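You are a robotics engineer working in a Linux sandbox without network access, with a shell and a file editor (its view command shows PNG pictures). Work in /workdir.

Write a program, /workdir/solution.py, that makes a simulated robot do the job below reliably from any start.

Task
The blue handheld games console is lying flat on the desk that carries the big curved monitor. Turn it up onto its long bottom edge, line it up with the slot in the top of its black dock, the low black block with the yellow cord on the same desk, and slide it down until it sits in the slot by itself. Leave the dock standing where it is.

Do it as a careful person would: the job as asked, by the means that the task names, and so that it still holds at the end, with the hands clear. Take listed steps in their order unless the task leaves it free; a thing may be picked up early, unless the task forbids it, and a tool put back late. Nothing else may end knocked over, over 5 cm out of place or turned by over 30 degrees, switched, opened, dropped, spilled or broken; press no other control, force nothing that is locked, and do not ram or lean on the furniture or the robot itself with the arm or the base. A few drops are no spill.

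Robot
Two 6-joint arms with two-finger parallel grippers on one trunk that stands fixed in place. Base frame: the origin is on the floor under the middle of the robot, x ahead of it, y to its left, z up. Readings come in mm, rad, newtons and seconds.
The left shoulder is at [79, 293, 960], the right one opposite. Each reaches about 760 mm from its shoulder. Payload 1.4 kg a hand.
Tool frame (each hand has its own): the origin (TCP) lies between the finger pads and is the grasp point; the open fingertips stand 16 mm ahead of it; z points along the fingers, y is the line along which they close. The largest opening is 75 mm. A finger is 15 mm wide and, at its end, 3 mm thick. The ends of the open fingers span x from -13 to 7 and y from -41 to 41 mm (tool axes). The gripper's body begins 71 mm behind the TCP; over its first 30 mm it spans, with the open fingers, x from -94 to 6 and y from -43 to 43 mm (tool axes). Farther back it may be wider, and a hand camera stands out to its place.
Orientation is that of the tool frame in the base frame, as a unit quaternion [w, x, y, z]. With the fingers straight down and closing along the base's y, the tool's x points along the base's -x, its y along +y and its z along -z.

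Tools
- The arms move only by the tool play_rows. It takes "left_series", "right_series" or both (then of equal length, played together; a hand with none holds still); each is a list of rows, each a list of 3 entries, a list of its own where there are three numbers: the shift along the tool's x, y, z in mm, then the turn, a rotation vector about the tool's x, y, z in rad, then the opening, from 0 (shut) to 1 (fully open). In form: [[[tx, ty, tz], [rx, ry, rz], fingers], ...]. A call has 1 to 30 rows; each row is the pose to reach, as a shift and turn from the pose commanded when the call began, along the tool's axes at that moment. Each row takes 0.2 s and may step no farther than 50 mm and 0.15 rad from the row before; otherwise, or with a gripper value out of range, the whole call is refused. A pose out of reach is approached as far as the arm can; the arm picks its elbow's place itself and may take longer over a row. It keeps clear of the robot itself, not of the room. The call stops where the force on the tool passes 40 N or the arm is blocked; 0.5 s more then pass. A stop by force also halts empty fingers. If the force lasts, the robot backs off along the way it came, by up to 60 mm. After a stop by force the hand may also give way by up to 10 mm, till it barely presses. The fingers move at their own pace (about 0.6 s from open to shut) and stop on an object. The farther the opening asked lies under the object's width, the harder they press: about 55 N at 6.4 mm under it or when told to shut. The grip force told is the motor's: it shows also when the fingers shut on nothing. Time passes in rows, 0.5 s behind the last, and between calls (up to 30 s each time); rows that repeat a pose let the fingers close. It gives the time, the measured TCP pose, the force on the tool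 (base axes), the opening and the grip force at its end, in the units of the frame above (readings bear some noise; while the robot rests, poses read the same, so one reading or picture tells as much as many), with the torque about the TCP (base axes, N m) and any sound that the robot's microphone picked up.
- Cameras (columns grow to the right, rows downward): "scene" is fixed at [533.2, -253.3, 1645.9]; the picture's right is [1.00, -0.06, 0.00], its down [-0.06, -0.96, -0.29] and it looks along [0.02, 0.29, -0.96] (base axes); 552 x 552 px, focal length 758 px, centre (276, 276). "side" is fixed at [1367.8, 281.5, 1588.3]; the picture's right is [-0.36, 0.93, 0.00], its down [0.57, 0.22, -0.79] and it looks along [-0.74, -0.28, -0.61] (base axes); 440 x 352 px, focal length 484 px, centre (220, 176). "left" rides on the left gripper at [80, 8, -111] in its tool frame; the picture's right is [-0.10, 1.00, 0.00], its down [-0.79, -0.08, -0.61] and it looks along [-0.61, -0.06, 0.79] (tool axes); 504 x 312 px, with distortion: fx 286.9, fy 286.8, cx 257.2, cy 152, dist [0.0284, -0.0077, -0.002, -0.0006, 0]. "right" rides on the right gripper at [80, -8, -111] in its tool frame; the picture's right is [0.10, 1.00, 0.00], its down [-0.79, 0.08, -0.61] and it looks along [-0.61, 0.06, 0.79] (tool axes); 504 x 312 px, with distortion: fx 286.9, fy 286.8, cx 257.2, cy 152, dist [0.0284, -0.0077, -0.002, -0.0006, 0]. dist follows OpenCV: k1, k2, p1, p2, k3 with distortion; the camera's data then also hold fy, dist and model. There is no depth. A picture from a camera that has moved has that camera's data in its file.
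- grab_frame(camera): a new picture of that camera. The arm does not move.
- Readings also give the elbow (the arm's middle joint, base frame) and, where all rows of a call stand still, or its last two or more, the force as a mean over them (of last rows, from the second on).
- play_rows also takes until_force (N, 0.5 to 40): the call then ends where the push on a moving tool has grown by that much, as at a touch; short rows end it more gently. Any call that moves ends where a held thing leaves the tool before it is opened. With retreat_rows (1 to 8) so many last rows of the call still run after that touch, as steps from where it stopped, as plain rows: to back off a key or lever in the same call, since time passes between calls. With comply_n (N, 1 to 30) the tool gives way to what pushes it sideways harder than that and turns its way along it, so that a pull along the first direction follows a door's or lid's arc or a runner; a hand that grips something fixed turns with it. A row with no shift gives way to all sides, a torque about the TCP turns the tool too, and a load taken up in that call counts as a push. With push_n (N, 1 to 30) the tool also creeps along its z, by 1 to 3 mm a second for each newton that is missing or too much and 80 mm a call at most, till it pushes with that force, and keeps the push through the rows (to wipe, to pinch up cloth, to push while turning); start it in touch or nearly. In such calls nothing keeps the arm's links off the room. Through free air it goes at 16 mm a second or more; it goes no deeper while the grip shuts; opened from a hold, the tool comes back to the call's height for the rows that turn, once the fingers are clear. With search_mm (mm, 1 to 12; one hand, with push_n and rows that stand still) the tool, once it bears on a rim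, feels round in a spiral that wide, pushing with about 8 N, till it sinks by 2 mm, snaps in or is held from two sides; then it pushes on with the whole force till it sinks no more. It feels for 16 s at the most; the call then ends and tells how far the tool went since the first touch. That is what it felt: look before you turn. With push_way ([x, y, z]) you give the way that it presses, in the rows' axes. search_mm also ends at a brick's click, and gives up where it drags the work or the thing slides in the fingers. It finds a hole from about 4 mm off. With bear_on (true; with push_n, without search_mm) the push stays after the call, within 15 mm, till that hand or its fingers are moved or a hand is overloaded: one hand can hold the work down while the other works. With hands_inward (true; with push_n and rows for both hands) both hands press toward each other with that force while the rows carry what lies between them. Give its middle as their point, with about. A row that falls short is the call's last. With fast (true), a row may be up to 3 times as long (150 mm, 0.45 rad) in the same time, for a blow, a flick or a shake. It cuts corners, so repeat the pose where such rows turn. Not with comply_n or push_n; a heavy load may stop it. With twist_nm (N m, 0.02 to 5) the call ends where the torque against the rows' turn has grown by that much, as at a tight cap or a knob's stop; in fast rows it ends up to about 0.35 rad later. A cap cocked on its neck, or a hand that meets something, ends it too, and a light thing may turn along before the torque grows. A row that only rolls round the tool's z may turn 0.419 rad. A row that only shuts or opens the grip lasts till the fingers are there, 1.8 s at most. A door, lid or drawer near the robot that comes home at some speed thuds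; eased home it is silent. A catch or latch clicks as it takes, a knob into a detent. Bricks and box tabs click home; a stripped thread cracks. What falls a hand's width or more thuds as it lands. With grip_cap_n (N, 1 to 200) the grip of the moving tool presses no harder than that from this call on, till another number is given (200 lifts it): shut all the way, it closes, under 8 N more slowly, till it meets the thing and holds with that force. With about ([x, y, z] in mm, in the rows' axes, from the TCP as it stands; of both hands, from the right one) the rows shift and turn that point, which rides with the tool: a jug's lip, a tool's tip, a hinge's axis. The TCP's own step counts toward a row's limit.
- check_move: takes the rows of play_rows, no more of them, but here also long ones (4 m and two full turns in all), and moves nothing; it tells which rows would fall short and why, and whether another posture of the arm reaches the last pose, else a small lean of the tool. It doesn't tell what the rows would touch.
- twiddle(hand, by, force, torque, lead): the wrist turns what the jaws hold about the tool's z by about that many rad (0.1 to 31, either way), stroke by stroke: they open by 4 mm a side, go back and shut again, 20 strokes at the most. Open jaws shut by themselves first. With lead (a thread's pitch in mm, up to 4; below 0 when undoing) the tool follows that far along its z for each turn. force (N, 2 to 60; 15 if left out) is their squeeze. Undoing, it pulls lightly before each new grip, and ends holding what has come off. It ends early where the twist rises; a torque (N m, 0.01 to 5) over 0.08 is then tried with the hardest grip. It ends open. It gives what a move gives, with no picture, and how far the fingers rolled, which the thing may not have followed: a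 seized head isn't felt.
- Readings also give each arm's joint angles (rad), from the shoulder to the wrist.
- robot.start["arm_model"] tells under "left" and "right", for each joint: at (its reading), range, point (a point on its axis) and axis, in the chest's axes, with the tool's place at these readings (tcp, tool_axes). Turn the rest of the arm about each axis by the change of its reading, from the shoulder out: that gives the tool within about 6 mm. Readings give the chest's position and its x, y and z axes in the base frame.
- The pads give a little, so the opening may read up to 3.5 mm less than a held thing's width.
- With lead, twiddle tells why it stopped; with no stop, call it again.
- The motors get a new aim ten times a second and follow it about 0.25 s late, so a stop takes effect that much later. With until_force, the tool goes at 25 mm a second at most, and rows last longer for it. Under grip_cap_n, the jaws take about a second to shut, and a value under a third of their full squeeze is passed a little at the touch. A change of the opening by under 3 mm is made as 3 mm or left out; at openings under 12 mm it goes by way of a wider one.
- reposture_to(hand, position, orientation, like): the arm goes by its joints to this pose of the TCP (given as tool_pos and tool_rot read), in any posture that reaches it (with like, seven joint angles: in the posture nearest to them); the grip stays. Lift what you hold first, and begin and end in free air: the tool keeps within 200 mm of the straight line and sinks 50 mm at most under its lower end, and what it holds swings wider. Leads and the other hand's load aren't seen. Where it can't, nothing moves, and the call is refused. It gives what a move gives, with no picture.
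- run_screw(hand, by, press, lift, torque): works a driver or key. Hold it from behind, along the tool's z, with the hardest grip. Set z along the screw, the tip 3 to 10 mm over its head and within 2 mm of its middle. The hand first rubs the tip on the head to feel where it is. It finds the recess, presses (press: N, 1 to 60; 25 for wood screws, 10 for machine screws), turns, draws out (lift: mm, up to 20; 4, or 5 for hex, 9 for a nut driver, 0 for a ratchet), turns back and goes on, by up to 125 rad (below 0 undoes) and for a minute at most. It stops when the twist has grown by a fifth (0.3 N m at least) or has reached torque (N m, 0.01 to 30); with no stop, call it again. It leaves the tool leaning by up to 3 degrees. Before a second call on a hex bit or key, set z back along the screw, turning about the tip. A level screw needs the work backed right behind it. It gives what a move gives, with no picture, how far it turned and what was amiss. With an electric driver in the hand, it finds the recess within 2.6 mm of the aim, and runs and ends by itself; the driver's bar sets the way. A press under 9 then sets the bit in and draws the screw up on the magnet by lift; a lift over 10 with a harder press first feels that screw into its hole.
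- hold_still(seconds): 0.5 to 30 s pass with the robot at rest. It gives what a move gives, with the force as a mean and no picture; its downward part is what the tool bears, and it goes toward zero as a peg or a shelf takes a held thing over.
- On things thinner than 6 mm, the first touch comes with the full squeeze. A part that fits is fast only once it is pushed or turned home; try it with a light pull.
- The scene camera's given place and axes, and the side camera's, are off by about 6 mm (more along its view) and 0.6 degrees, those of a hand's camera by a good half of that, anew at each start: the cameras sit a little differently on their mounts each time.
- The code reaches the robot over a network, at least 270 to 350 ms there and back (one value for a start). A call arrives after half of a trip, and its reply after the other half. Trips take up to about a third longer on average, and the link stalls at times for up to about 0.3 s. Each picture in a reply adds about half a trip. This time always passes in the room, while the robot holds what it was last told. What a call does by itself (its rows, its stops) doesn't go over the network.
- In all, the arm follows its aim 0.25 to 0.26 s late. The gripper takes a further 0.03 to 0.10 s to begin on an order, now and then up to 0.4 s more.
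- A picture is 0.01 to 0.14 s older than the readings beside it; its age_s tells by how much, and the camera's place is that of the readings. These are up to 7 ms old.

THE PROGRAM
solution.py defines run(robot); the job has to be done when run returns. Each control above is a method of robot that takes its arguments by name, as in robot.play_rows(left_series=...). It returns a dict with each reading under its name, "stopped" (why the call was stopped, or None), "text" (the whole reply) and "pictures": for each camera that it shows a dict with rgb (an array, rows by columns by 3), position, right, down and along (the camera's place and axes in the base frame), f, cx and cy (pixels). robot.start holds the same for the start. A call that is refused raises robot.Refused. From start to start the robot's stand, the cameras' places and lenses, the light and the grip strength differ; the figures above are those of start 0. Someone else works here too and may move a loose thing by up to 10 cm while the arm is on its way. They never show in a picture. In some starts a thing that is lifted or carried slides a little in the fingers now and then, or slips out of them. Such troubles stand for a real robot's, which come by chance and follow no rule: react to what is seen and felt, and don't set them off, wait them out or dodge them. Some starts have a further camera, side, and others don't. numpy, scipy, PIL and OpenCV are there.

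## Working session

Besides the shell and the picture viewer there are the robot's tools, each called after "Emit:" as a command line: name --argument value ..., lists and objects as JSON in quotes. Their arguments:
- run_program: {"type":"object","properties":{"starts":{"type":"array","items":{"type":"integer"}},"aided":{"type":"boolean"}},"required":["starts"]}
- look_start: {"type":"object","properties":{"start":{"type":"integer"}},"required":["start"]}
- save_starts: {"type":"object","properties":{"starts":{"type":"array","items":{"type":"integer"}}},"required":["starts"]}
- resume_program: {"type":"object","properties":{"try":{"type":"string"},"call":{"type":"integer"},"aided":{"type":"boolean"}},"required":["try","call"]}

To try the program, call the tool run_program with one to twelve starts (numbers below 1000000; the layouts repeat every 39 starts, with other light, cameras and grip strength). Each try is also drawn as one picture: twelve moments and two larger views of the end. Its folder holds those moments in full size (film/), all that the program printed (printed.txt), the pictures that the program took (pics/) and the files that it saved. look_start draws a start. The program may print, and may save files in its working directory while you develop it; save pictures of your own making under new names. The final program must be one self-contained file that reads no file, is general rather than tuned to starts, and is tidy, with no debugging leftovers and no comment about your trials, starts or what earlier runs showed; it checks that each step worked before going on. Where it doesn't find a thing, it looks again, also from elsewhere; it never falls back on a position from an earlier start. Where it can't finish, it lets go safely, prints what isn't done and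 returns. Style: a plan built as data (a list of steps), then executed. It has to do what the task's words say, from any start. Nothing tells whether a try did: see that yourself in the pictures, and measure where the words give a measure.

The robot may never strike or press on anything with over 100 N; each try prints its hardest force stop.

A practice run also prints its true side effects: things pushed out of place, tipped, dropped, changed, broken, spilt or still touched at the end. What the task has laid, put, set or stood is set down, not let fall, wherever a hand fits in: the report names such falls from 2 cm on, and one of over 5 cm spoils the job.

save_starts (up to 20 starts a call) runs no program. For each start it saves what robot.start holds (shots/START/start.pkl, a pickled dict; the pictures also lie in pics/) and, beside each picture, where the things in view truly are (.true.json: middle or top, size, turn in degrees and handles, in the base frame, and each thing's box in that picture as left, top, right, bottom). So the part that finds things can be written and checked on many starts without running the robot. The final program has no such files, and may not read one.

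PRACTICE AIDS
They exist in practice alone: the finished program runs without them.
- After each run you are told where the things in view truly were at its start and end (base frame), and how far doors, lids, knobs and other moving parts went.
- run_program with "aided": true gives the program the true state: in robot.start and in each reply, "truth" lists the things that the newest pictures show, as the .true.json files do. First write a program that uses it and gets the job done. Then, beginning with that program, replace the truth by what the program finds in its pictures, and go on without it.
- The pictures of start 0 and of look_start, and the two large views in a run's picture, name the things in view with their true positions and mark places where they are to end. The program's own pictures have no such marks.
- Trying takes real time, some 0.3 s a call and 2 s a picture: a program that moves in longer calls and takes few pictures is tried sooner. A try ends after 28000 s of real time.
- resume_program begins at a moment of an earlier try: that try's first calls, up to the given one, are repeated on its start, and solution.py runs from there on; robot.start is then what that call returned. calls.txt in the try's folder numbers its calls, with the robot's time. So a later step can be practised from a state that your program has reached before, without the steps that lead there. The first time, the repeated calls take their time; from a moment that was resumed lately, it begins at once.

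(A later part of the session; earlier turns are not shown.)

```bash
cd /workdir; cat dev/t3.py; echo ------; cat dev/fault_drop.py; echo ------; cat dev/summ.py; echo -----; cat dev/dumps.py; echo ----; cat dev/t1.py; ls runs | tail -50; diff <(cat old/src_014/p4.py) src/p4.py | head -400
```

```text
import pickle,time,sys
exec(open('/workdir/src/p1.py').read()+open('/workdir/src/p2.py').read()+open('/workdir/src/p3.py').read())
np.set_printoptions(precision=1,suppress=True)
for s in (0,1,2,3,7,8,9):
    pic,tr=pickle.load(open(f'/workdir/runs/016_start{s}/after.pkl','rb'))
    b=Belief();b.place('scene',camera_pose(pic),[5,5,9,.6,.6,.6]);v=View('scene',pic);t=time.time()
    f=b.find(v,'console');c=tr['handheld console'];d=tr['console dock']
    print(s,'true',c['centre'],c['yaw'],c['tilt'],'found',f and (f.pose['console'][:3,3],round(heading(f.pose['console'])),f.pose['console'][2,2].round(1),f.see(v,['console'])[1]),round(time.time()-t,1))
    g=(f or b).find(v,'dock');print('   dock',d['centre'],d['yaw'],g and (g.pose['dock'][:3,3],round(heading(g.pose['dock']))))
------


# ---- fault injection: loosen the grip at some point of the way
_FAULTS = FAULTLIST
def _drop(job):
    rig = job.rig
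    print('FAULT drop at', _tr())
    if job.kind == 'pivot':
        rig.take(rig.robot.play_rows(right_series=[[[0, 0, 0], [0, 0, 0], 0.0]] * 6, grip_cap_n=1))
        rig.take(rig.robot.play_rows(right_series=[[[0, 0, 0], [0, 0, 0], 0.0]] * 3, grip_cap_n=200))
    else:
        rig.take(rig.robot.play_rows(right_series=[[[0, 0, 0], [0, 0, 0], 0.3]] * 3))
        rig.take(rig.robot.play_rows(right_series=[[[0, 0, 0], [0, 0, 0], 0.0]] * 3))
    rig.view('scene'); print('after', _S['reply']['right_finger_gap'], _tr())
_carry = Job.carry
def carry(self, goal, *a, **k):
    key = int(abs(self.rig.robot.start['right_tool_pos'][0]) * 10) % len(_FAULTS)
    step, n, part, self.kind = _FAULTS[key]
    _S.setdefault('count', {}); c = _S['count'][_S['step']] = _S['count'].get(_S['step'], 0) + 1
    if _S['step'].startswith(step) and c == n and not _S.get('done'):
        _S['done'] = True; print('fault', _FAULTS[key])
        C = self.pose('console'); mid = C @ motion(difference(C, goal) * part)
        self.rig.move('right', mid @ inv(C) @ self.pose('right'), 12, 2, 3)
        self.rig.view('scene'); _drop(self)
        if STOPAFTER:
            self.rig.holding = False; self.rig.grip('right', 0.5)
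            self.rig.move('right', self.pose('right') @ shift(0, 0, -80)); self.park()
            pickle.dump((self.rig.view('scene').picture, _S['truth']), open('after.pkl', 'wb')); print('parked', _tr())
            raise SystemError
        return self.observe()
    return _carry(self, goal, *a, **k)
Job.carry = carry
_run2 = run
def run(robot):
    try: _run2(robot)
    except SystemError: pass
------
import sys,glob,re,numpy as np
# one line per run: dock displacement by phase, largest grip offset, misses
for run in sorted(glob.glob(f'/workdir/runs/{sys.argv[1]}_start*'),key=lambda r:int(r.split('start')[1])):
    L=open(run+'/log.txt').read().splitlines();step='';d0=None;dk={};g=[];miss=0;err=[];last='';stops=0;t=0;notes=[]
    for l in L:
        if l.startswith('=='): step=l[3:]
        elif not l.startswith(' '): notes.append(l[:70])
        m=re.search(r'dock \[(.*?), (.*?)\] (\S+)$',l)
        if m:
            d=np.array([float(x) for x in m.groups()]);d0=d if d0 is None else d0;dk[step[:5]]=(round(float(np.linalg.norm((d-d0)[:2]))),round(float((d-d0)[2])))
        if step[:4] in('turn','brin','line','slid') and 'edge' not in step and l.startswith('  #') and 'EST' in l:
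            miss+=l.count('cons:MISS')
            if ' scene ' in l or 'scene' in l[:14]:
                f=lambda k:np.array(re.search(k+r' \[(.*?)\]',l).group(1).split(),float)
                g.append(np.r_[f('grip')[:2],float(re.search(r'grip \[.*?\] \[(.*?)\]',l).group(1).split()[1])])
                if 'TRUE' in l and step[:4] in('line','slid'): err.append(f('EST')-f('TRUE'))
        if 'TRUE' in l: last=l[l.index('TRUE')+5:l.rindex(' dock')]
        for k in('STOP','SHORT','SOUND'):
            if k in l: notes.append(step[:4]+':'+l[l.index(k):][:40].strip())
        if l.startswith(' contacts'): notes.append(l.strip())
        m=re.search(r' t (\d+)',l); t=m.group(1) if m else t
    g=np.array(g) if g else np.zeros((1,3));e=np.abs(err).max(0).round(1) if err else ''
    print(run.split('start')[1].rjust(4),'t',t,'dock',{k:v for k,v in dk.items() if v!=(0,0)},'grip',g[0].round(),g[-1].round(),'miss',miss,'err',e,'|',re.sub(' +',' ',last),*[n for n in notes if not n.startswith('[')])
-----
from t1 import *
import glob,t1
def dumps(run,cam=None,step=None):
    for f in sorted(glob.glob(f'/workdir/runs/{run}/see_*.pkl')):
        d=pickle.load(open(f,'rb'));d['id']=f.split('/')[-2][4:]+'#'+f[-7:-4]
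        if (cam is None or d['cam'] in cam) and (step is None or d['step'].startswith(step)): yield d
def bel(d,after=False):
    b=Belief();b.pose=d['after'] if after else d['pose'];b.cov=d['cov'];b.gap=d['gap'];return b
if __name__=='__main__':
    # dumps.py cols scale run:n,n,n ...   (REFIT=1 refits with the present code)
    import os;ims=[]
    for a in sys.argv[3:]:
        run,ns=a.split(':')
        for n in ns.split(','):
            d=pickle.load(open(f'/workdir/runs/{run}/see_{int(n):03d}.pkl','rb'));v=View(d['cam'],d['pic']);b=bel(d,True)
            if os.environ.get('REFIT'): b,m=bel(d).see(v,d['names']);print(run,n,fm(m))
            im=draw(b,v,d['names'],2)
            if d['cam']=='scene':
                c=(v.project(apply(inv(b.eye('scene')),b.pose['console'][:3,3]))*2).astype(int);im=cv2.copyMakeBorder(im,504,504,504,504,cv2.BORDER_CONSTANT);c=np.clip(c,0,1100);im=im[c[1]+192:c[1]+816,c[0]:c[0]+1008].copy()
            im=cv2.resize(im,None,fx=float(sys.argv[2])/2,fy=float(sys.argv[2])/2,interpolation=cv2.INTER_AREA);cv2.putText(im,f"{run} {n} {d['step']}",(4,14),0,.5,(0,255,0),1);ims.append(im)
    cv2.imwrite('/workdir/dev/a.jpg',mont(ims,int(sys.argv[1])))
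----
import sys;sys.path.insert(0,'/workdir/dev')
from recs import *;from cam import load;import time
exec(open('/workdir/src/p1.py').read()+open('/workdir/src/p2.py').read())
DBG=False
np.set_printoptions(precision=1,suppress=True,linewidth=200)
def toolpose(r,h):
    q=r[h+'_tool_rot'];return frame(Rotation.from_quat([*q[1:],q[0]]).as_matrix(),r[h+'_tool_pos'])
def campose(p): return frame(np.array([p['right'],p['down'],p['along']]).T,p['position'])
def draw(b,view,names,sc=2):
    im=cv2.resize((255*(view.picture['rgb'][:,:,::-1]/255.)**.65).astype(np.uint8),None,fx=sc,fy=sc,interpolation=cv2.INTER_CUBIC)
    for n in names:
        if n not in b.pose: continue
        X,uv,N=b.outline(view,n)
        if not len(X): continue
        t,w=view.edges(n,uv,N,3)
        for a,tt,ww in zip(uv,t,w):
            cv2.circle(im,tuple(((a+.5)*sc-.5).round().astype(int).tolist()),1,(0,255,0) if ww>.3 and abs(tt)<1 else (0,255,255) if ww>.3 else (0,0,255),-1)
    return im
def init(d):
    b=Belief();b.place('scene',campose(d['pictures']['scene']),[5,5,9,.5,.5,.5])
    for h in('left','right'):
        b.place(h,toolpose(d,h),[7,7,7,2.5,2.5,2.5]);b.place(h+' lens',inv(toolpose(d,h))@campose(d['pictures'][h]),[3,3,4,.3,.3,.3]);b.gap[h]=75
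    return b
def fm(m): return {k:(round(float(a),2),int(c)) for k,(a,c) in m.items()}
if __name__=='__main__':
  ims=[]
  for s in range(39):
    d,T=load(s);b=init(d);v=View('scene',d['pictures']['scene']);t=time.time();out=[]
    for n,tn in(('console','handheld console'),('dock','console dock')):
        b2=b.find(v,n)
        if b2 is None: out.append('NONE');continue
        b=b2;c=T.get(tn,{'centre':[0,0],'yaw':0});out.append((b.pose[n][:2,3]-c['centre'][:2],round(heading(b.pose[n])-c['yaw'],1),fm(b.see(v,[n])[1])))
    print(s,out,round(time.time()-t,1))
009_start3
009_start4
009_start5
009_start6
009_start7
009_start8
009_start9
010_start7
011_start7
012_start12
012_start13
012_start14
012_start15
012_start16
012_start17
012_start18
012_start19
012_start20
012_start21
012_start22
012_start23
013_start22
013_start24
014_start25
014_start26
014_start28
014_start29
014_start30
014_start31
014_start32
014_start33
014_start34
014_start35
014_start36
014_start37
015_start0
015_start1
015_start10
015_start2
015_start3
015_start7
015_start8
015_start9
016_start0
016_start1
016_start2
016_start3
016_start7
016_start8
016_start9
4c4,5
< # The hand on the console's near end: fingers on its faces, slanting toward its bottom edge (+y).
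---
> LOOKOUT = {'left': shift(400, 170, 980) @ pointing(-15, 88, 0), 'right': shift(400, -130, 980) @ pointing(15, 88, 0)}
> # The right hand on the console's near end: fingers on its faces, slanting toward its bottom edge.
6,23c7,9
< SEATED, HOVER, CARRY = SLOT_FLOOR, FRONT_HEIGHT + 14, 25.0
< BESIDE = -85.0
< 
< 
< def rolled(flat, angle):
<     """The pose of a flat console once it is tipped up about its bottom edge."""
<     hinge = shift(0, WIDTH / 2, -THICKNESS / 2)
<     return flat @ hinge @ turn('x', -angle) @ inv(hinge)
< 
< 
< def upright(place, height, across=0.0, along=0.0):
<     """The console standing along the x axis of a place on the desk, its bottom edge at this height."""
<     return place @ shift(along, across, height + WIDTH / 2) @ turn('x', -90)
< 
< 
< def footing(pose):
<     """The level frame on the desk under a pose."""
<     return shift(*pose[:2, 3], DESK) @ turn('z', heading(pose))
---
> # Heights of the bottom edge over the desk, and the place across the slot from which it is lifted over the low wall.
> CARRY, HOVER, BESIDE = 25.0, FRONT_HEIGHT + 14, -85.0
> FLAT, STANDING, IN_SLOT, SEATED = 'flat', 'standing', 'in the slot', 'seated'
26a13,14
>     """The steps of the plan, and what they need to know of the console and the dock."""
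> 
30c18,23
<         self.flat = self.tip = None
---
>         # The console is too wide for the fingers; lying flat, it is taken where its end overhangs the desk.
>         first = self.rig.belief.find(View('scene', robot.start['pictures']['scene']), 'console')
>         self.overhang = first and first.pose['console']
>         self.taken, self.tip = None, 0
> 
>     # ---- where things are
36,38c29,66
<         """The dock's frame, with x pointing away from the robot."""
<         dock = self.pose('dock')
<         return dock if dock[:2, 0] @ dock[:2, 3] > 0 else dock @ turn('z', 180)
---
>         return outward(self.pose('dock'))
> 
>     def seating(self):
>         """The middle of the console's bottom edge: along the slot, across it and over the desk."""
>         return apply(inv(self.slot()) @ self.pose('console'), [0, WIDTH / 2, 0])
> 
>     def state(self):
>         console = self.pose('console')
>         if abs(console[2, 2]) > 0.5:
>             return FLAT
>         along, across, height = self.seating()
>         if abs(along) > DOCK_LENGTH / 2 or abs(across) > 10 or height > FRONT_HEIGHT:
>             return STANDING
>         home = -12 < along < 25 and height < SLOT_FLOOR + 6 and abs(console[2, 0]) < 0.07
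>         return SEATED if home and not self.rig.holding else IN_SLOT
> 
>     def misfit(self, goal):
>         """How far the console's two ends are from a goal, along each of its axes."""
>         corners = np.array([[x, y, 0] for x in (-85, 85) for y in (-20, WIDTH / 2)])
>         return np.abs(apply(inv(goal) @ self.pose('console'), corners) - corners).max(0)
> 
>     def hand_for(self, goal):
>         """The pose of the right hand that puts the held console at a goal."""
>         return goal @ inv(self.pose('console')) @ self.pose('right')
> 
>     def over_slot(self, height, across=0.0, clear=16.0):
>         """The held console along the slot, drawn back as far as keeps the fingers clear of the dock's end."""
>         tips = [(flank, 0, z) for z, flank, _ in FINGER[:3]]
>         lead = apply(inv(self.pose('console')) @ self.pose('right'), tips)[:, 0].max()
>         return upright(self.slot(), height, across, min(-DOCK_LENGTH / 2 - clear - lead, -2))
> 
>     def open_grip(self, tip, back=0.0, aside=0.0):
>         """The open hand round the resting console's end, tipped by an angle, or drawn back from there."""
>         console = self.pose('console')
>         place = apply(console, GRIP[:3, 3] + [-back, 3 - aside, 0]) + [0, 0, 4]
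>         return frame((rolled(console, tip) @ GRIP)[:3, :3], place)
> 
>     # ---- looking
44c72
<         self.rig.move(hand, shift(*(eye - apply(R, self.pose(hand + ' lens')[:3, 3]))) @ R)
---
>         self.rig.move(hand, shift(*(eye - apply(R, self.pose(hand + ' lens')[:3, 3]))) @ R, opening=0.0)
46a75
>         """Find a thing afresh, with the scene camera or else from either hand."""
48c77,91
<         found = rig.belief.find(rig.view('scene'), name)
---
>         for camera in ('scene', 'left', 'right'):
>             if camera in LOOKOUT:
>                 rig.move(camera, LOOKOUT[camera], opening=1.0)
>             found = rig.belief.find(rig.view(camera), name)
>             rig.belief = found or rig.belief
>             if camera in LOOKOUT:
>                 rig.move(camera, PARKED[camera])
>             if found:
>                 return
>         raise Setback(f'the {name} is not to be seen')
> 
>     def measure_dock(self):
>         """Measure the dock anew from the left hand's post; it may have been moved."""
>         guesses = [self.pose('dock') @ turn('z', yaw) for yaw in (0, 180)]
>         found = self.rig.belief.choose(self.rig.view('left'), 'dock', guesses, on_desk(25, 5))
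50,51c93,157
<             raise Setback(f'the {name} is not to be seen')
<         rig.belief = found
---
>             raise Setback('the dock is not where it was')
>         self.rig.belief = found
> 
>     def confirm_console(self):
>         """Make sure that the console rests where it did, and see how the right hand stands to it."""
>         rig, console = self.rig, self.pose('console')
>         fresh = rig.belief.choose(rig.view('scene'), 'console', [console], on_desk(35, 8))
>         if fresh and apart(fresh.pose['console'], console)[0] > 12:
>             raise Setback('the console has been moved')
>         rig.belief, _ = rig.belief.see(rig.views['scene'], ['console'])
>         if not any(rig.look('right', 'console')):
>             raise Setback('the console is not where it was')
> 
>     def observe(self):
>         """Measure console and dock with all cameras; the console may have slid between the pads."""
>         rig, before = self.rig, self.rig.belief
>         if rig.holding and before.gap['right'] < THICKNESS - 6:
>             rig.holding, rig.command['right'] = False, rig.reading['right']
>             raise Setback('the console slipped out of the fingers')
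>         slack = 0.2 if rig.holding else 2.0
>         for doubt, needed in ((1, 0.7), (4, 0.5)):
>             rig.belief = copy.deepcopy(before)
>             rig.belief.loosen(['dock'], self.pose('dock'), doubt * np.array([1.5, 1.5, 0, 0, 0, 0.7]))
>             rig.belief.loosen(['console'], self.pose('console') @ shift(-100, 0, 0),
>                               doubt * np.array([4, 6, slack, slack, slack / 2, 3]))
>             console, dock = zip(*(rig.look(hand, 'console', 'dock') for hand in ('left', 'right')))
>             console = sorted([*console, *rig.look('scene', 'console')])
>             if console[-1] > needed and console[-2] and any(dock):
>                 return
>         rig.belief = before
>         raise Setback(f"the {'console' if any(dock) else 'dock'} is not where it should be")
> 
>     # ---- moving the console
> 
>     def drag(self, goal):
>         """Press two fingertips on the flat console, and slide it some way toward a pose on the desk."""
>         rig, start = self.rig, footing(self.pose('console'))
>         way = goal[:3, 3] - self.pose('console')[:3, 3]
>         way = np.r_[way[:2], 0] * min(1, 90 / (norm(way) + 1))
>         twist = np.clip(heading(inv(start) @ goal), -30, 30)
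>         touch = shift(*start[:2, 3], DESK + THICKNESS) @ pointing(15 - twist / 2, 45, 0) @ shift(0, 0, -16)
>         rig.move('right', shift(-40, 0, 45) @ touch, opening=0.75)
>         self.confirm_console()
>         rig.move('right', shift(0, 0, 12) @ touch, 12, 2, 4)
>         rig.move('right', shift(0, 0, -28) @ touch, 5)
>         rig.move('right', shift(*way) @ start @ turn('z', twist) @ inv(start) @ self.pose('right'), 5, 2, 4)
>         rig.unload('right', shift(0, 0, 15) @ self.pose('right'))
>         rig.move('right', shift(-60, 0, 40) @ self.pose('right'))
>         rig.move('right', PARKED['right'])
> 
>     def carry(self, goal, step=12, tries=3):
>         """Move the held console toward a pose, then see where it has got to."""
>         self.rig.move('right', self.hand_for(goal), step, tries)
>         self.observe()
> 
>     def steer(self, goal, allowed, rounds=4, step=12):
>         """Carry the upright console until its misfit to a goal, worked out afresh each time, is allowed."""
>         while (self.misfit(goal()) > allowed).any():
>             if not rounds:
>                 raise Setback('the console would not go where it was steered')
>             rounds -= 1
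>             self.carry(goal(), step)
>             hold = inv(self.pose('console')) @ self.pose('right')
>             if ((hold - GRIP)[:2, 3] < -13).any() or apart(hold, GRIP)[1] > 14:
>                 raise Setback('the console has slid in the fingers', 'take hold')
54a161,175
>     def set_down(self):
>         """Rest the held console on the desk or in the slot, and loosen the grip."""
>         rig = self.rig
>         if not rig.holding:
>             return
>         if self.state() == STANDING and BESIDE + 15 < self.seating()[1] < -BESIDE:
>             rig.move('right', self.hand_for(self.over_slot(self.seating()[2], BESIDE)), 12, 3)
>         goal = {FLAT: self.taken, IN_SLOT: self.over_slot(SLOT_FLOOR),
>                 STANDING: upright(footing(self.pose('console')), 0)}[self.state()]
>         rig.move('right', self.hand_for(shift(0, 0, 3) @ goal), 5, 3, 3)
>         rig.unload('right', self.hand_for(goal))
>         rig.holding = False
>         rig.move('right', self.open_grip(self.tip) if self.state() == FLAT else self.pose('right'), 1, opening=0.6)
>         rig.belief.place('console', goal, [4, 2, 4, 2, 1.5, 1], on='scene')
> 
56,57c177,182
<         self.rig.move('left', PARKED['left'], opening=0.0)
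<         self.rig.move('right', PARKED['right'], opening=1.0)
---
>         rig = self.rig
>         if 'console' in rig.belief.pose and self.pose('right')[2, 3] < PARKED['right'][2, 3] - 10:
>             rig.grip('right', max(rig.opening['right'], 0.6))
>             rig.move('right', self.pose('right') @ shift(0, 0, -80), 12)
>         rig.move('left', PARKED['left'], opening=0.0)
>         rig.move('right', PARKED['right'], opening=1.0)
59a185
>         self.rig.belief.pose.pop('dock', None)
61a188,205
>         if self.overhang is None:
>             self.overhang = self.pose('console')
> 
>     def slide_to_edge(self):
>         """Bring a flat console that has been displaced back to where its end overhangs the desk."""
>         for _ in range(12):
>             console = self.pose('console')
>             along, across, _ = apply(inv(self.overhang) @ console, GRIP[:3, 3]) - GRIP[:3, 3]
>             if along + 0.5 * abs(across) < 8 and abs(across) < 25 and apart(self.overhang, console)[1] < 10:
>                 return
>             self.drag(self.overhang)
>             self.find('console')
>             if self.pose('console')[:3, 0] @ console[:3, 0] < 0:
>                 self.turn_frame()
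>         raise Setback("the console would not slide to the desk's edge")
> 
>     def turn_frame(self):
>         self.rig.belief.place('console', self.pose('console') @ turn('z', 180), on_desk(2, 1), on='scene')
63a208
>         """Look at the long edges for the charging contacts."""
65,69c210,221
<         self.aim_camera('left', self.pose('console')[:3, 3], heading(self.pose('console')) - 45, 32, 330)
<         if not rig.look('left', 'console'):
<             raise Setback('the console is not where it was', 'park')
<         if not rig.belief.shows_contacts(rig.views['left'], 1):
<             raise Setback('no contacts')
---
>         for hand, side in (('left', 1), ('right', -1)):
>             self.aim_camera(hand, self.pose('console')[:3, 3], heading(self.pose('console')) - 45 * side, 32, 330)
>             if not any(rig.look(hand, 'console')):
>                 raise Setback('the console is not where it was')
>             if rig.belief.shows_contacts(rig.views[hand], side):
>                 break
>         else:
>             raise Setback("the console's contacts are not to be seen")
>         if side < 0:
>             self.park()
>             self.turn_frame()
>             raise Setback('the console has to be turned round', "slide it to the desk's edge")
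72,73c224
<         """Post the left hand where its camera overlooks the dock, and measure the dock from there."""
<         rig = self.rig
---
>         """Post the left hand where its camera overlooks the dock."""
75,90c226,227
<         rig.look('left', 'console')
<         guesses = [self.pose('dock') @ turn('z', yaw) for yaw in (0, 180)]
<         found = rig.belief.choose(rig.views['left'], 'dock', guesses, on_desk(15, 3))
<         if not found:
<             raise Setback('the dock is not where it was', 'park')
<         rig.belief = found
< 
<     def check_flat(self, *cameras):
<         for camera in cameras:
<             if not self.rig.look(camera, 'console'):
<                 raise Setback(f'the {camera} camera does not show the console where it was', 'back off')
< 
<     def open_grip(self, tip, back=0.0, aside=0.0):
<         """The open hand round the flat console's end, or drawn back from there."""
<         console = self.pose('console')
<         return frame((rolled(console, tip) @ GRIP)[:3, :3], apply(console, GRIP[:3, 3] + [-back, 3 - aside, 0]) + [0, 0, 4])
---
>         self.rig.look('left', 'console')
>         self.measure_dock()
93,95c230,233
<         rig = self.rig
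<         rig.move('right', shift(0, 0, 95) @ self.open_grip(35, 45, 55), opening=1.0)
<         self.check_flat('scene', 'right')
---
>         """The wrist cannot lie level so low, so a flat console is met with the hand tipped as little as will do."""
>         rig, flat = self.rig, self.state() == FLAT
>         rig.move('right', shift(0, 0, 95 if flat else 20) @ self.open_grip(35 if flat else 0, 45, 55), opening=1.0)
>         self.confirm_console()
97c235
<         self.tip = next((tip for tip in range(12, 37, 3) if rig.reaches(
---
>         self.tip = next((tip for tip in (range(12, 37, 3) if flat else [0]) if rig.reaches(
101,103c239,240
<         print(' tip', self.tip)
<         rig.move('right', self.open_grip(self.tip + 7, 22, 60), 20, 2, 4)
<         self.check_flat('scene', 'right')
---
>         rig.move('right', self.open_grip(self.tip + 7 * flat, 22, 60), 20, 2, 4)
>         self.confirm_console()
110c247,248
<         rig = self.rig
---
>         rig, flat = self.rig, self.state() == FLAT
>         tip = self.tip if flat else 0
113,116c251,255
<                 rig.move('right', self.open_grip(self.tip + extra / 2, back + extra), 12, 3)
<                 rig.belief.loosen(['console'], self.pose('console'), on_desk(0.7, 0.3))
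<                 self.check_flat('right')
<                 if not extra and norm(difference(self.pose('right'), self.open_grip(self.tip, back))[:3]) < 2.5:
---
>                 rig.move('right', self.open_grip(tip + flat * extra / 2, back + extra), 12, 3)
>                 rig.belief.loosen(['console'], footing(self.pose('console')), on_desk(0.7, 0.3))
>                 if not any(rig.look('right', 'console')):
>                     raise Setback('the console is not where it was')
>                 if not extra and apart(self.pose('right'), self.open_grip(tip, back))[0] < 2.5:
118,121c257,259
<             self.flat = self.pose('console')
<             rig.move('right', rolled(self.flat, self.tip) @ shift(-back, 0, 0) @ GRIP, 2, opening=0.45)
<             gap = rig.grip('right', 0.0)
<             if abs(gap - THICKNESS) < 4:
---
>             self.taken = rolled(self.pose('console'), tip)
>             rig.move('right', self.taken @ shift(-back, 0, 0) @ GRIP, 2, opening=0.45)
>             if abs(rig.grip('right', 0.0) - THICKNESS) < 4:
123c261
<             rig.grip('right', 1.0)
---
>             rig.move('right', self.open_grip(tip, back), 1, opening=1.0)
125c263,264
<             raise Setback('the fingers did not close on the console alone', 'back off')
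---
>             self.overhang = self.overhang @ shift(-12 * flat, 0, 0)
>             raise Setback('the fingers did not close on the console alone')
127,129c266,267
<         hand = self.pose('right')
<         six = difference(rolled(self.flat, self.tip) @ GRIP, hand)
<         held = hand @ inv(motion(six * [1, 0, 1, 0, 1, 0])) @ inv(GRIP)
---
>         six = difference(self.taken @ GRIP, self.pose('right'))
>         held = self.pose('right') @ inv(GRIP @ motion(six * [1, 0, 1, 0, 1, 0]))
134,164d271
<     def observe(self):
<         """Measure the held console with all cameras; it may have slid between the pads."""
<         rig = self.rig
<         if rig.belief.gap['right'] < THICKNESS - 6:
<             rig.holding = False
<             raise Setback('the console slipped out of the fingers', 'back off')
<         rig.belief.loosen(['dock'], self.pose('dock'), [1.5, 1.5, 0, 0, 0, 0.7])
<         for slide in ([4, 6, 0.2, 0.2, 0.2, 3], [15, 20, 0.5, 0.5, 0.5, 12]):
<             rig.belief.loosen(['console'], self.pose('console') @ shift(-100, 0, 0), slide)
<             seen = rig.look('left', 'console', 'dock') + rig.look('right', 'console', 'dock') + rig.look('scene', 'console')
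<             if seen.count('console') >= 2:
<                 break
<         return seen
< 
<     def carry(self, goal, step=12, tries=2, within=3.0):
<         """Move the held console toward a pose, then see where it has got to."""
<         self.rig.move('right', goal @ inv(self.pose('console')) @ self.pose('right'), step, tries, within)
<         self.observe()
< 
<     def misfit(self, goal):
<         """How far the console's two ends are from a goal: along it, up and down, and across it."""
<         corners = np.array([[x, y, 0] for x in (-85, 85) for y in (-20, WIDTH / 2)])
<         return np.abs(apply(inv(goal) @ self.pose('console'), corners) - corners).max(0)
< 
<     def steer(self, goal, allowed, rounds=5, step=12):
<         for _ in range(rounds):
<             self.carry(goal(), step, 3, 1.5)
<             if (self.misfit(goal()) < allowed).all():
<                 return True
<         return False
< 
166,173c273,277
<         self.carry(shift(0, 0, 20) @ rolled(self.flat, 40))
<         self.steer(lambda: shift(0, 0, CARRY) @ rolled(self.flat, 90), [12, 10, 12], 3)
< 
<     def over_slot(self, height, across=0.0, clear=16.0):
<         """The console along the slot, drawn back as far as keeps the fingers clear of the dock's end."""
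<         tips = [(flank, 0, z) for z, flank, _ in FINGER[:3]]
<         lead = apply(inv(self.pose('console')) @ self.pose('right'), tips)[:, 0].max()
<         return upright(self.slot(), height, across, min(-DOCK_LENGTH / 2 - clear - lead, -2))
---
>         flat = rolled(self.taken, -self.tip)
>         self.carry(shift(0, 0, 20) @ rolled(flat, 40), tries=2)
>         self.carry(shift(0, 0, CARRY) @ rolled(flat, 90))
>         if self.state() == FLAT:
>             raise Setback('the console did not come upright')
176,177c280,284
<         self.steer(lambda: self.over_slot(CARRY + 5, BESIDE), [10, 10, 10], 3)
<         self.steer(lambda: self.over_slot(HOVER + 6, BESIDE * 0.7), [8, 7, 8], 3)
---
>         place = footing(self.pose('console'))
>         self.steer(lambda: upright(place, CARRY), [15, 10, 12])
>         self.measure_dock()
>         self.steer(lambda: self.over_slot(CARRY + 5, BESIDE), [12, 12, 12])
>         self.steer(lambda: self.over_slot(HOVER + 6, 0.7 * BESIDE), [10, 9, 10])
180,186c287,288
<         self.steer(lambda: self.over_slot(HOVER + 4, -10, 22), [8, 8, 8], 2)
<         if not self.steer(lambda: self.over_slot(HOVER - 2, 0, 22), [5, 5, 2.2], 6, 8):
<             raise Setback('the console would not line up with the slot')
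< 
<     def height(self):
<         """Of the middle of the console's bottom edge, over the desk."""
<         return apply(self.pose('console'), [0, WIDTH / 2, 0])[2] - DESK
---
>         self.steer(lambda: self.over_slot(HOVER + 4, -10, 22), [10, 10, 8])
>         self.steer(lambda: self.over_slot(HOVER - 2, 0, 22), [6, 8, 2.5], 8, 8)
189,192c291,294
<         for _ in range(10):
<             height = self.height()
```

View /workdir/start0/pics/000_scene.png

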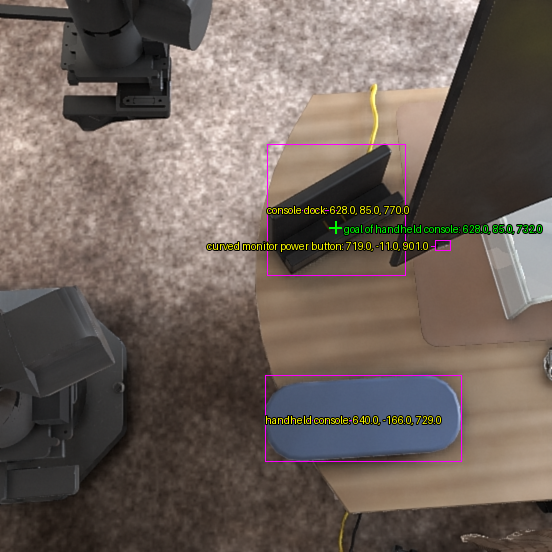

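View /workdir/start0/pics/000_side.png

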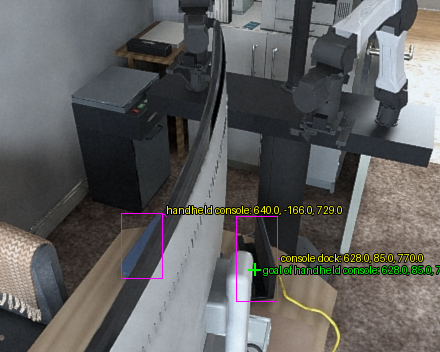

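Emit:
run_program --starts '[38,39,40,41,42,43]' --aided true

```text
start 38: the program ran to its end; ended at 139 s after 125 calls; force stops 0; side effects: none; picture: runs/017_start38/film.png
truly, at the start (base frame, mm): handheld console middle [640.0, -116.0, 729.0], turned 0.0 degrees; console dock slot top [628.0, 135.0, 732.0], turned 28.0 degrees; console dock middle [628.0, 135.0, 770.0], turned 28.0 degrees
truly, at the end (base frame, mm): handheld console middle [627.0, 134.0, 778.0], turned 28.0 degrees; console dock slot top [628.0, 135.0, 732.0], turned 28.0 degrees; console dock middle [628.0, 135.0, 770.0], turned 28.0 degrees; coiled earphone lead middle [900.0, -70.0, 724.0], turned 117.0 degrees
truly, parts that move: curved monitor power button slides from 0 (shut) to 2 (open) mm: -0 at the start, -0 to -0 on the way, -0 at the end
Could not bring it to the dock: the console has slid in the fingers.
Done: the console sits in its dock.

start 39: the program ran to its end; ended at 105 s after 90 calls; force stops 0; side effects: none; picture: runs/017_start39/film.png
truly, at the start (base frame, mm): handheld console middle [640.0, -166.0, 729.0], turned 0.0 degrees; console dock slot top [628.0, 85.0, 732.0], turned 28.0 degrees; console dock middle [628.0, 85.0, 770.0], turned 28.0 degrees; curved monitor power button middle [719.0, -11.0, 901.0], slid to -0.0 (shut 0.0, open 2.0)
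truly, at the end (base frame, mm): handheld console middle [627.0, 85.0, 778.0], turned 28.0 degrees; console dock slot top [628.0, 85.0, 732.0], turned 28.0 degrees; console dock middle [628.0, 85.0, 770.0], turned 28.0 degrees; curved monitor power button middle [719.0, -11.0, 901.0], slid to -0.0 (shut 0.0, open 2.0)
truly, parts that move: curved monitor power button slides from 0 (shut) to 2 (open) mm: -0 at the start, -0 to -0 on the way, -0 at the end
Done: the console sits in its dock.

start 40: the program ran to its end; ended at 133 s after 121 calls; force stops 0; side effects: none; picture: runs/017_start40/film.png
truly, at the start (base frame, mm): handheld console middle [640.0, -66.0, 729.0], turned 0.0 degrees; console dock slot top [628.0, 185.0, 732.0], turned 28.0 degrees; console dock middle [628.0, 185.0, 770.0], turned 28.0 degrees; curved monitor power button middle [719.0, 89.0, 901.0], slid to -0.0 (shut 0.0, open 2.0)
truly, at the end (base frame, mm): handheld console middle [627.0, 183.0, 778.0], turned 29.0 degrees; console dock slot top [628.0, 185.0, 732.0], turned 28.0 degrees; console dock middle [628.0, 185.0, 770.0], turned 28.0 degrees; curved monitor power button middle [719.0, 89.0, 901.0], slid to -0.0 (shut 0.0, open 2.0); coiled earphone lead middle [900.0, -20.0, 724.0], turned 117.0 degrees
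truly, parts that move: curved monitor power button slides from 0 (shut) to 2 (open) mm: -0 at the start, -0 to -0 on the way, -0 at the end
Done: the console sits in its dock.

start 41: the program ran to its end; ended at 107 s after 91 calls; force stops 0; side effects: none; picture: runs/017_start41/film.png
truly, at the start (base frame, mm): handheld console middle [590.0, -116.0, 729.0], turned 0.0 degrees; console dock slot top [578.0, 135.0, 732.0], turned 28.0 degrees; console dock middle [578.0, 135.0, 770.0], turned 28.0 degrees; curved monitor power button middle [669.0, 39.0, 901.0], slid to -0.0 (shut 0.0, open 2.0)
truly, at the end (base frame, mm): handheld console middle [576.0, 133.0, 778.0], turned 28.0 degrees; console dock slot top [578.0, 135.0, 732.0], turned 28.0 degrees; console dock middle [578.0, 135.0, 770.0], turned 28.0 degrees; curved monitor power button middle [669.0, 39.0, 901.0], slid to -0.0 (shut 0.0, open 2.0); coiled earphone lead middle [850.0, -70.0, 724.0], turned 117.0 degrees
truly, parts that move: curved monitor power button slides from 0 (shut) to 2 (open) mm: -0 at the start, -0 to -0 on the way, -0 at the end
Done: the console sits in its dock.

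start 42: the program ran to its end; ended at 106 s after 88 calls; force stops 0; side effects: none; picture: runs/017_start42/film.png
truly, at the start (base frame, mm): handheld console middle [640.0, -116.0, 729.0], turned 0.0 degrees; console dock slot top [628.0, 135.0, 732.0], turned 28.0 degrees; console dock middle [628.0, 135.0, 770.0], turned 28.0 degrees
truly, at the end (base frame, mm): handheld console middle [628.0, 133.0, 778.0], turned 28.0 degrees; console dock slot top [628.0, 135.0, 732.0], turned 28.0 degrees; console dock middle [628.0, 135.0, 770.0], turned 28.0 degrees
truly, parts that move: curved monitor power button slides from 0 (shut) to 2 (open) mm: -0 at the start, -0 to -0 on the way, -0 at the end
Done: the console sits in its dock.

start 43: the program ran to its end; ended at 96 s after 86 calls; force stops 0; side effects: none; picture: runs/017_start43/film.png
truly, at the start (base frame, mm): handheld console middle [640.0, -166.0, 729.0], turned 0.0 degrees; console dock slot top [628.0, 85.0, 732.0], turned 28.0 degrees; console dock middle [628.0, 85.0, 770.0], turned 28.0 degrees; curved monitor power button middle [719.0, -11.0, 901.0], slid to -0.0 (shut 0.0, open 2.0)
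truly, at the end (base frame, mm): handheld console middle [627.0, 86.0, 778.0], turned 28.0 degrees; console dock slot top [628.0, 85.0, 732.0], turned 28.0 degrees; console dock middle [628.0, 85.0, 770.0], turned 28.0 degrees; curved monitor power button middle [719.0, -11.0, 901.0], slid to -0.0 (shut 0.0, open 2.0); coiled earphone lead middle [900.0, -120.0, 724.0], turned 117.0 degrees
truly, parts that move: curved monitor power button slides from 0 (shut) to 2 (open) mm: -0 at the start, -0 to -0 on the way, -0 at the end
Done: the console sits in its dock.
```

```bash
cd /workdir; cp -r src old/src_017; python dev/summ.py 017; cut -c1-260 runs/017_start38/log.txt | sed -n 1,400p | grep -n "==\|Could\|scene" | cut -c1-240 | head -80
```

```text
  38 t 136 dock {} grip [-6. -0. -1.] [-1. -3.  1.] miss 0 err [1.9 1.5 1.9] | [-1.4 -0.4 58. ] yaw 0 tilt 0 foot 12 contacts 5.6 Could not bring it to the dock: the console has slid in the fingers. Done: the console sits in its dock.
  39 t 103 dock {} grip [-0.  5.  0.] [-0.  5.  1.] miss 0 err [2.  1.2 1.5] | [-0.9 0.5 58. ] yaw 0 tilt 0 foot 12 contacts 5.6 Done: the console sits in its dock.
  40 t 131 dock {} grip [-3.  2.  1.] [-2.  2.  1.] miss 3 err [2.6 1.1 1.3] | [-1.8 -1.3 58. ] yaw 1 tilt 0 foot 12 contacts 5.5 Done: the console sits in its dock.
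  41 t 105 dock {} grip [ 2. -3. -1.] [ 2. -2. -1.] miss 0 err [1.4 0.9 1.5] | [-2.7 -0.8 58. ] yaw 0 tilt 0 foot 12 contacts 6.0 Done: the console sits in its dock.
  42 t 103 dock {} grip [-2.  4.  2.] [-3.  4.  1.] miss 0 err [1.6 1.3 1.5] | [-0.9 -1.8 58. ] yaw 0 tilt 0 foot 12 contacts 5.7 Done: the console sits in its dock.
  43 t 94 dock {} grip [-2.  6. -0.] [-2.  6.  1.] miss 0 err [1.  1.1 1.3] | [-0.4 1.4 58. ] yaw 0 tilt 0 foot 12 contacts 6.1 Done: the console sits in its dock.
1:  #0 scene cons:0.52/60  
2:  #1 scene cons:0.52/60  
3:  #2 scene cons:0.30/33  
4:  #3 scene cons:0.30/34  
5:  #4 scene cons:MISS  
6:  #5 scene cons:MISS  
7:== park the hands
10:== find the console and the dock
11:  #6 scene cons:0.53/60  TRUE [-107.2 -227.3    9. ] yaw -28 tilt 90 foot 0 dock [628.0, 135.0] 28.0
12:  #7 scene cons:0.53/60  TRUE [-107.2 -227.3    9. ] yaw -28 tilt 90 foot 0 dock [628.0, 135.0] 28.0
13:  #8 scene cons:0.30/33  TRUE [-107.2 -227.3    9. ] yaw -28 tilt 90 foot 0 dock [628.0, 135.0] 28.0
14:  #9 scene cons:0.30/34  TRUE [-107.2 -227.3    9. ] yaw -28 tilt 90 foot 0 dock [628.0, 135.0] 28.0
15:  #10 scene cons:0.37/42  TRUE [-107.2 -227.3    9. ] yaw -28 tilt 90 foot 0 dock [628.0, 135.0] 28.0
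16:  #11 scene cons:0.36/41  TRUE [-107.2 -227.3    9. ] yaw -28 tilt 90 foot 0 dock [628.0, 135.0] 28.0
17:  #12 scene dock:0.55/86 EST [-105.1 -217.8    9. ] ypr [-27.4  -0.    0. ] grip [-118.3 -160.5  134.6] [ 56.9  34.2 -72.9] TRUE [-107.2 -227.3    9. ] yaw -28 tilt 90 foot 0 dock [628.0, 135.0] 28.0
18:  #13 scene dock:0.54/86 EST [105.3 218.    9. ] ypr [152.7  -0.    0. ] grip [-117.9 -160.7  134.6] [ 56.9  34.2 -72.9] TRUE [-107.2 -227.3    9. ] yaw -28 tilt 90 foot 0 dock [628.0, 135.0] 28.0
19:  #14 scene dock:MISS EST [ 214.5 -171.1    9. ] ypr [31. -0.  0.] grip [-117.8 -160.1  134.6] [ 56.9  34.2 -72.9] TRUE [-107.2 -227.3    9. ] yaw -28 tilt 90 foot 0 dock [628.0, 135.0] 28.0
20:  #15 scene dock:MISS EST [-214.5  171.1    9. ] ypr [-149.   -0.    0.] grip [-117.8 -160.1  134.6] [ 56.9  34.2 -72.9] TRUE [-107.2 -227.3    9. ] yaw -28 tilt 90 foot 0 dock [628.0, 135.0] 28.0
21:  #16 scene dock:MISS EST [  56.6 -254.4    9. ] ypr [25. -0.  0.] grip [-117.8 -160.1  134.6] [ 56.9  34.2 -72.9] TRUE [-107.2 -227.3    9. ] yaw -28 tilt 90 foot 0 dock [628.0, 135.0] 28.0
22:  #17 scene dock:MISS EST [-56.6 254.4   9. ] ypr [-155.   -0.    0.] grip [-117.8 -160.1  134.6] [ 56.9  34.2 -72.9] TRUE [-107.2 -227.3    9. ] yaw -28 tilt 90 foot 0 dock [628.0, 135.0] 28.0
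23:  #18 scene dock:MISS EST [-321.    -1.8    9. ] ypr [-83.  -0.   0.] grip [-117.8 -160.1  134.6] [ 56.9  34.2 -72.9] TRUE [-107.2 -227.3    9. ] yaw -28 tilt 90 foot 0 dock [628.0, 135.0] 28.0
24:  #19 scene dock:MISS EST [321.    1.8   9. ] ypr [97. -0.  0.] grip [-117.8 -160.1  134.6] [ 56.9  34.2 -72.9] TRUE [-107.2 -227.3    9. ] yaw -28 tilt 90 foot 0 dock [628.0, 135.0] 28.0
25:== slide it to the desk's edge
26:== find its bottom edge
30:== watch the dock
35:== approach
37:  #24 scene cons:0.54/62 EST [-108.7 -228.7    8.9] ypr [-26.8   0.    0. ] grip [-45.2 -53.4  98.7] [ 24.5  -0.  -25. ] TRUE [-107.2 -227.3    9. ] yaw -28 tilt 90 foot 0 dock [628.0, 135.0] 28.0
38:  #25 scene cons:0.54/62 EST [-108.8 -228.5    8.9] ypr [-26.7   0.    0. ] grip [-45.1 -53.4  98.7] [ 24.5  -0.  -25. ] TRUE [-107.2 -227.3    9. ] yaw -28 tilt 90 foot 0 dock [628.0, 135.0] 28.0
41:  #27 scene cons:0.53/61 EST [-108.5 -228.6    8.9] ypr [-26.8   0.    0. ] grip [-23.7 -58.4   3.3] [ 13.8  -0.3 -12.8] TRUE [-107.2 -227.3    9. ] yaw -28 tilt 90 foot 0 dock [628.0, 135.0] 28.0
42:  #28 scene cons:0.53/61 EST [-108.7 -228.4    8.9] ypr [-26.8   0.    0. ] grip [-23.5 -58.4   3.3] [ 13.8  -0.3 -12.8] TRUE [-107.2 -227.3    9. ] yaw -28 tilt 90 foot 0 dock [628.0, 135.0] 28.0
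45:== take hold
58:  #35 scene cons:0.56/59 EST [-104.8 -224.3   18.7] ypr [-25.5  -0.7 -11.6] grip [-3.9  1.   1.3] [ 0.4 -0.5  0.4] TRUE [-104.  -223.3   18. ] yaw -27 tilt 78 foot 0 dock [628.0, 135.0] 28.0
59:== turn it up
64:  #38 scene cons:0.41/44 EST [-102.3 -209.    47.5] ypr [-24.6  -0.7 -37.1] grip [-5.6 -0.1  1.3] [ 0.3 -0.6  0.4] TRUE [-102.4 -214.    39. ] yaw -28 tilt 50 foot -1 dock [628.0, 135.0] 28.0
70:  #41 scene cons:0.46/40 EST [ -83.7 -182.2   54.5] ypr [-29.6   4.4 -93.7] grip [-8.6 -0.8  0.9] [ 0.5 -1.4  0.4] TRUE [ -80.2 -185.    51. ] yaw -29 tilt 5 foot -3 dock [628.0, 135.0] 28.0
73:  #44 scene cons:0.48/44 EST [ -83.2 -186.7   50.7] ypr [-29.7   5.3 -93.6] grip [-18.8  -5.2  -0.1] [ 0.6 -2.2  0.4] TRUE [ -80.2 -185.    51. ] yaw -29 tilt 5 foot -3 dock [628.0, 135.0] 28.0
74:== bring it to the dock
80:  #47 scene cons:0.53/51 EST [ -86.7 -183.    57.9] ypr [-29.3   5.2 -90. ] grip [-18.8  -5.7  -0. ] [ 0.5 -7.   0.6] TRUE [ -86.  -183.1   55. ] yaw -30 tilt 7 foot -5 dock [628.0, 135.0] 28.0
81:Could not bring it to the dock: the console has slid in the fingers.
82:== set it down
88:== take hold
100:  #52 scene cons:0.49/43 EST [ -78.3 -186.5   46.9] ypr [-29.2   0.2 -90.1] grip [-0.8 -0.3 -0. ] [-0.2 -0.5  0.3] TRUE [ -76.2 -186.    46. ] yaw -29 tilt 0 foot 0 dock [628.0, 135.0] 28.0
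101:== bring it to the dock
107:  #55 scene cons:0.49/42 EST [ -89.7 -184.2   55.8] ypr [-28.7   2.4 -91.2] grip [-0.9 -0.5 -0. ] [-0.2 -0.6  0.3] TRUE [ -87.8 -184.3   54. ] yaw -29 tilt 3 foot 3 dock [628.0, 135.0] 28.0
113:  #58 scene cons:0.50/45 EST [ -78.6 -186.5   70.7] ypr [-29.2   0.3 -89.8] grip [-1.2 -0.2 -0.1] [-0.2 -1.1  0.3] TRUE [ -76.7 -186.9   70. ] yaw -29 tilt 1 foot 23 dock [628.0, 135.0] 28.0
121:  #63 scene cons:0.85/86 EST [ -3.8 -89.1  75.6] ypr [  0.1  -0.  -89. ] grip [-2.4 -1.8 -0.2] [-0.2 -0.3  0.3] TRUE [ -3.5 -87.6  76. ] yaw 0 tilt 1 foot 29 dock [628.0, 135.0] 28.0
127:  #66 scene cons:0.92/97 EST [  1.5 -58.  116.2] ypr [  0.   -0.4 -90. ] grip [-2.8 -1.8 -0.2] [-0.1 -0.6  0.3] TRUE [  1.2 -57.3 115. ] yaw 0 tilt 1 foot 68 dock [628.0, 135.0] 28.0
128:== line it up with the slot
134:  #69 scene cons:0.93/97 EST [ -8.2 -10.  106.7] ypr [ -0.3  -0.2 -89.5] grip [-2.7 -2.6 -0.4] [ 0.  -0.4  0.2] TRUE [ -7.4  -9.7 105. ] yaw 0 tilt 0 foot 59 dock [628.0, 135.0] 28.0
140:  #72 scene cons:0.91/58 EST [ -7.1   1.9 101.7] ypr [  0.3   0.1 -89.9] grip [-2.7 -2.5 -0.5] [ 0.1 -0.4  0.1] TRUE [ -6.2   1.1 100. ] yaw 0 tilt 0 foot 54 dock [628.0, 135.0] 28.0
141:== slide it down
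145:  #75 scene cons:0.91/57 EST [-4.8  2.  93.3] ypr [  0.2  -0.2 -90. ] grip [-2.8 -2.6 -0.6] [ 0.1 -0.4  0.1] TRUE [-4.  1. 92.] yaw 0 tilt 0 foot 46 dock [628.0, 135.0] 28.0
149:  #78 scene cons:0.92/56 EST [-4.   2.1 77.7] ypr [  0.2  -0.4 -90.1] grip [-2.5 -2.8 -0.7] [0.  0.2 0. ] TRUE [-2.6  1.4 77. ] yaw 0 tilt 0 foot 30 dock [628.0, 135.0] 28.0
153:  #81 scene cons:0.96/55 EST [-4.1  2.  63.3] ypr [  0.3  -0.2 -90.2] grip [-1.6 -2.3 -0.6] [ 0.   0.5 -0. ] TRUE [-2.6  1.4 62. ] yaw 0 tilt 1 foot 15 dock [628.0, 135.0] 28.0
157:  #84 scene cons:0.93/54 EST [-4.1  1.6 60.9] ypr [  0.2  -0.1 -90. ] grip [-1.3 -2.6 -0.5] [ 0.   0.9 -0.1] TRUE [-2.2  0.1 59. ] yaw 0 tilt 1 foot 11 dock [628.0, 135.0] 28.0
158:== let go
162:== check the seat
165:  #87 scene cons:0.89/66 EST [-2.6  0.8 59.3] ypr [  0.3  -0.7 -89.5] grip [-98.2 -40.9 -50.7] [ 1.3  1.9 -0.1] TRUE [-1.4 -0.4 58. ] yaw 0 tilt 0 foot 12 dock [628.0, 135.0] 28.0
```

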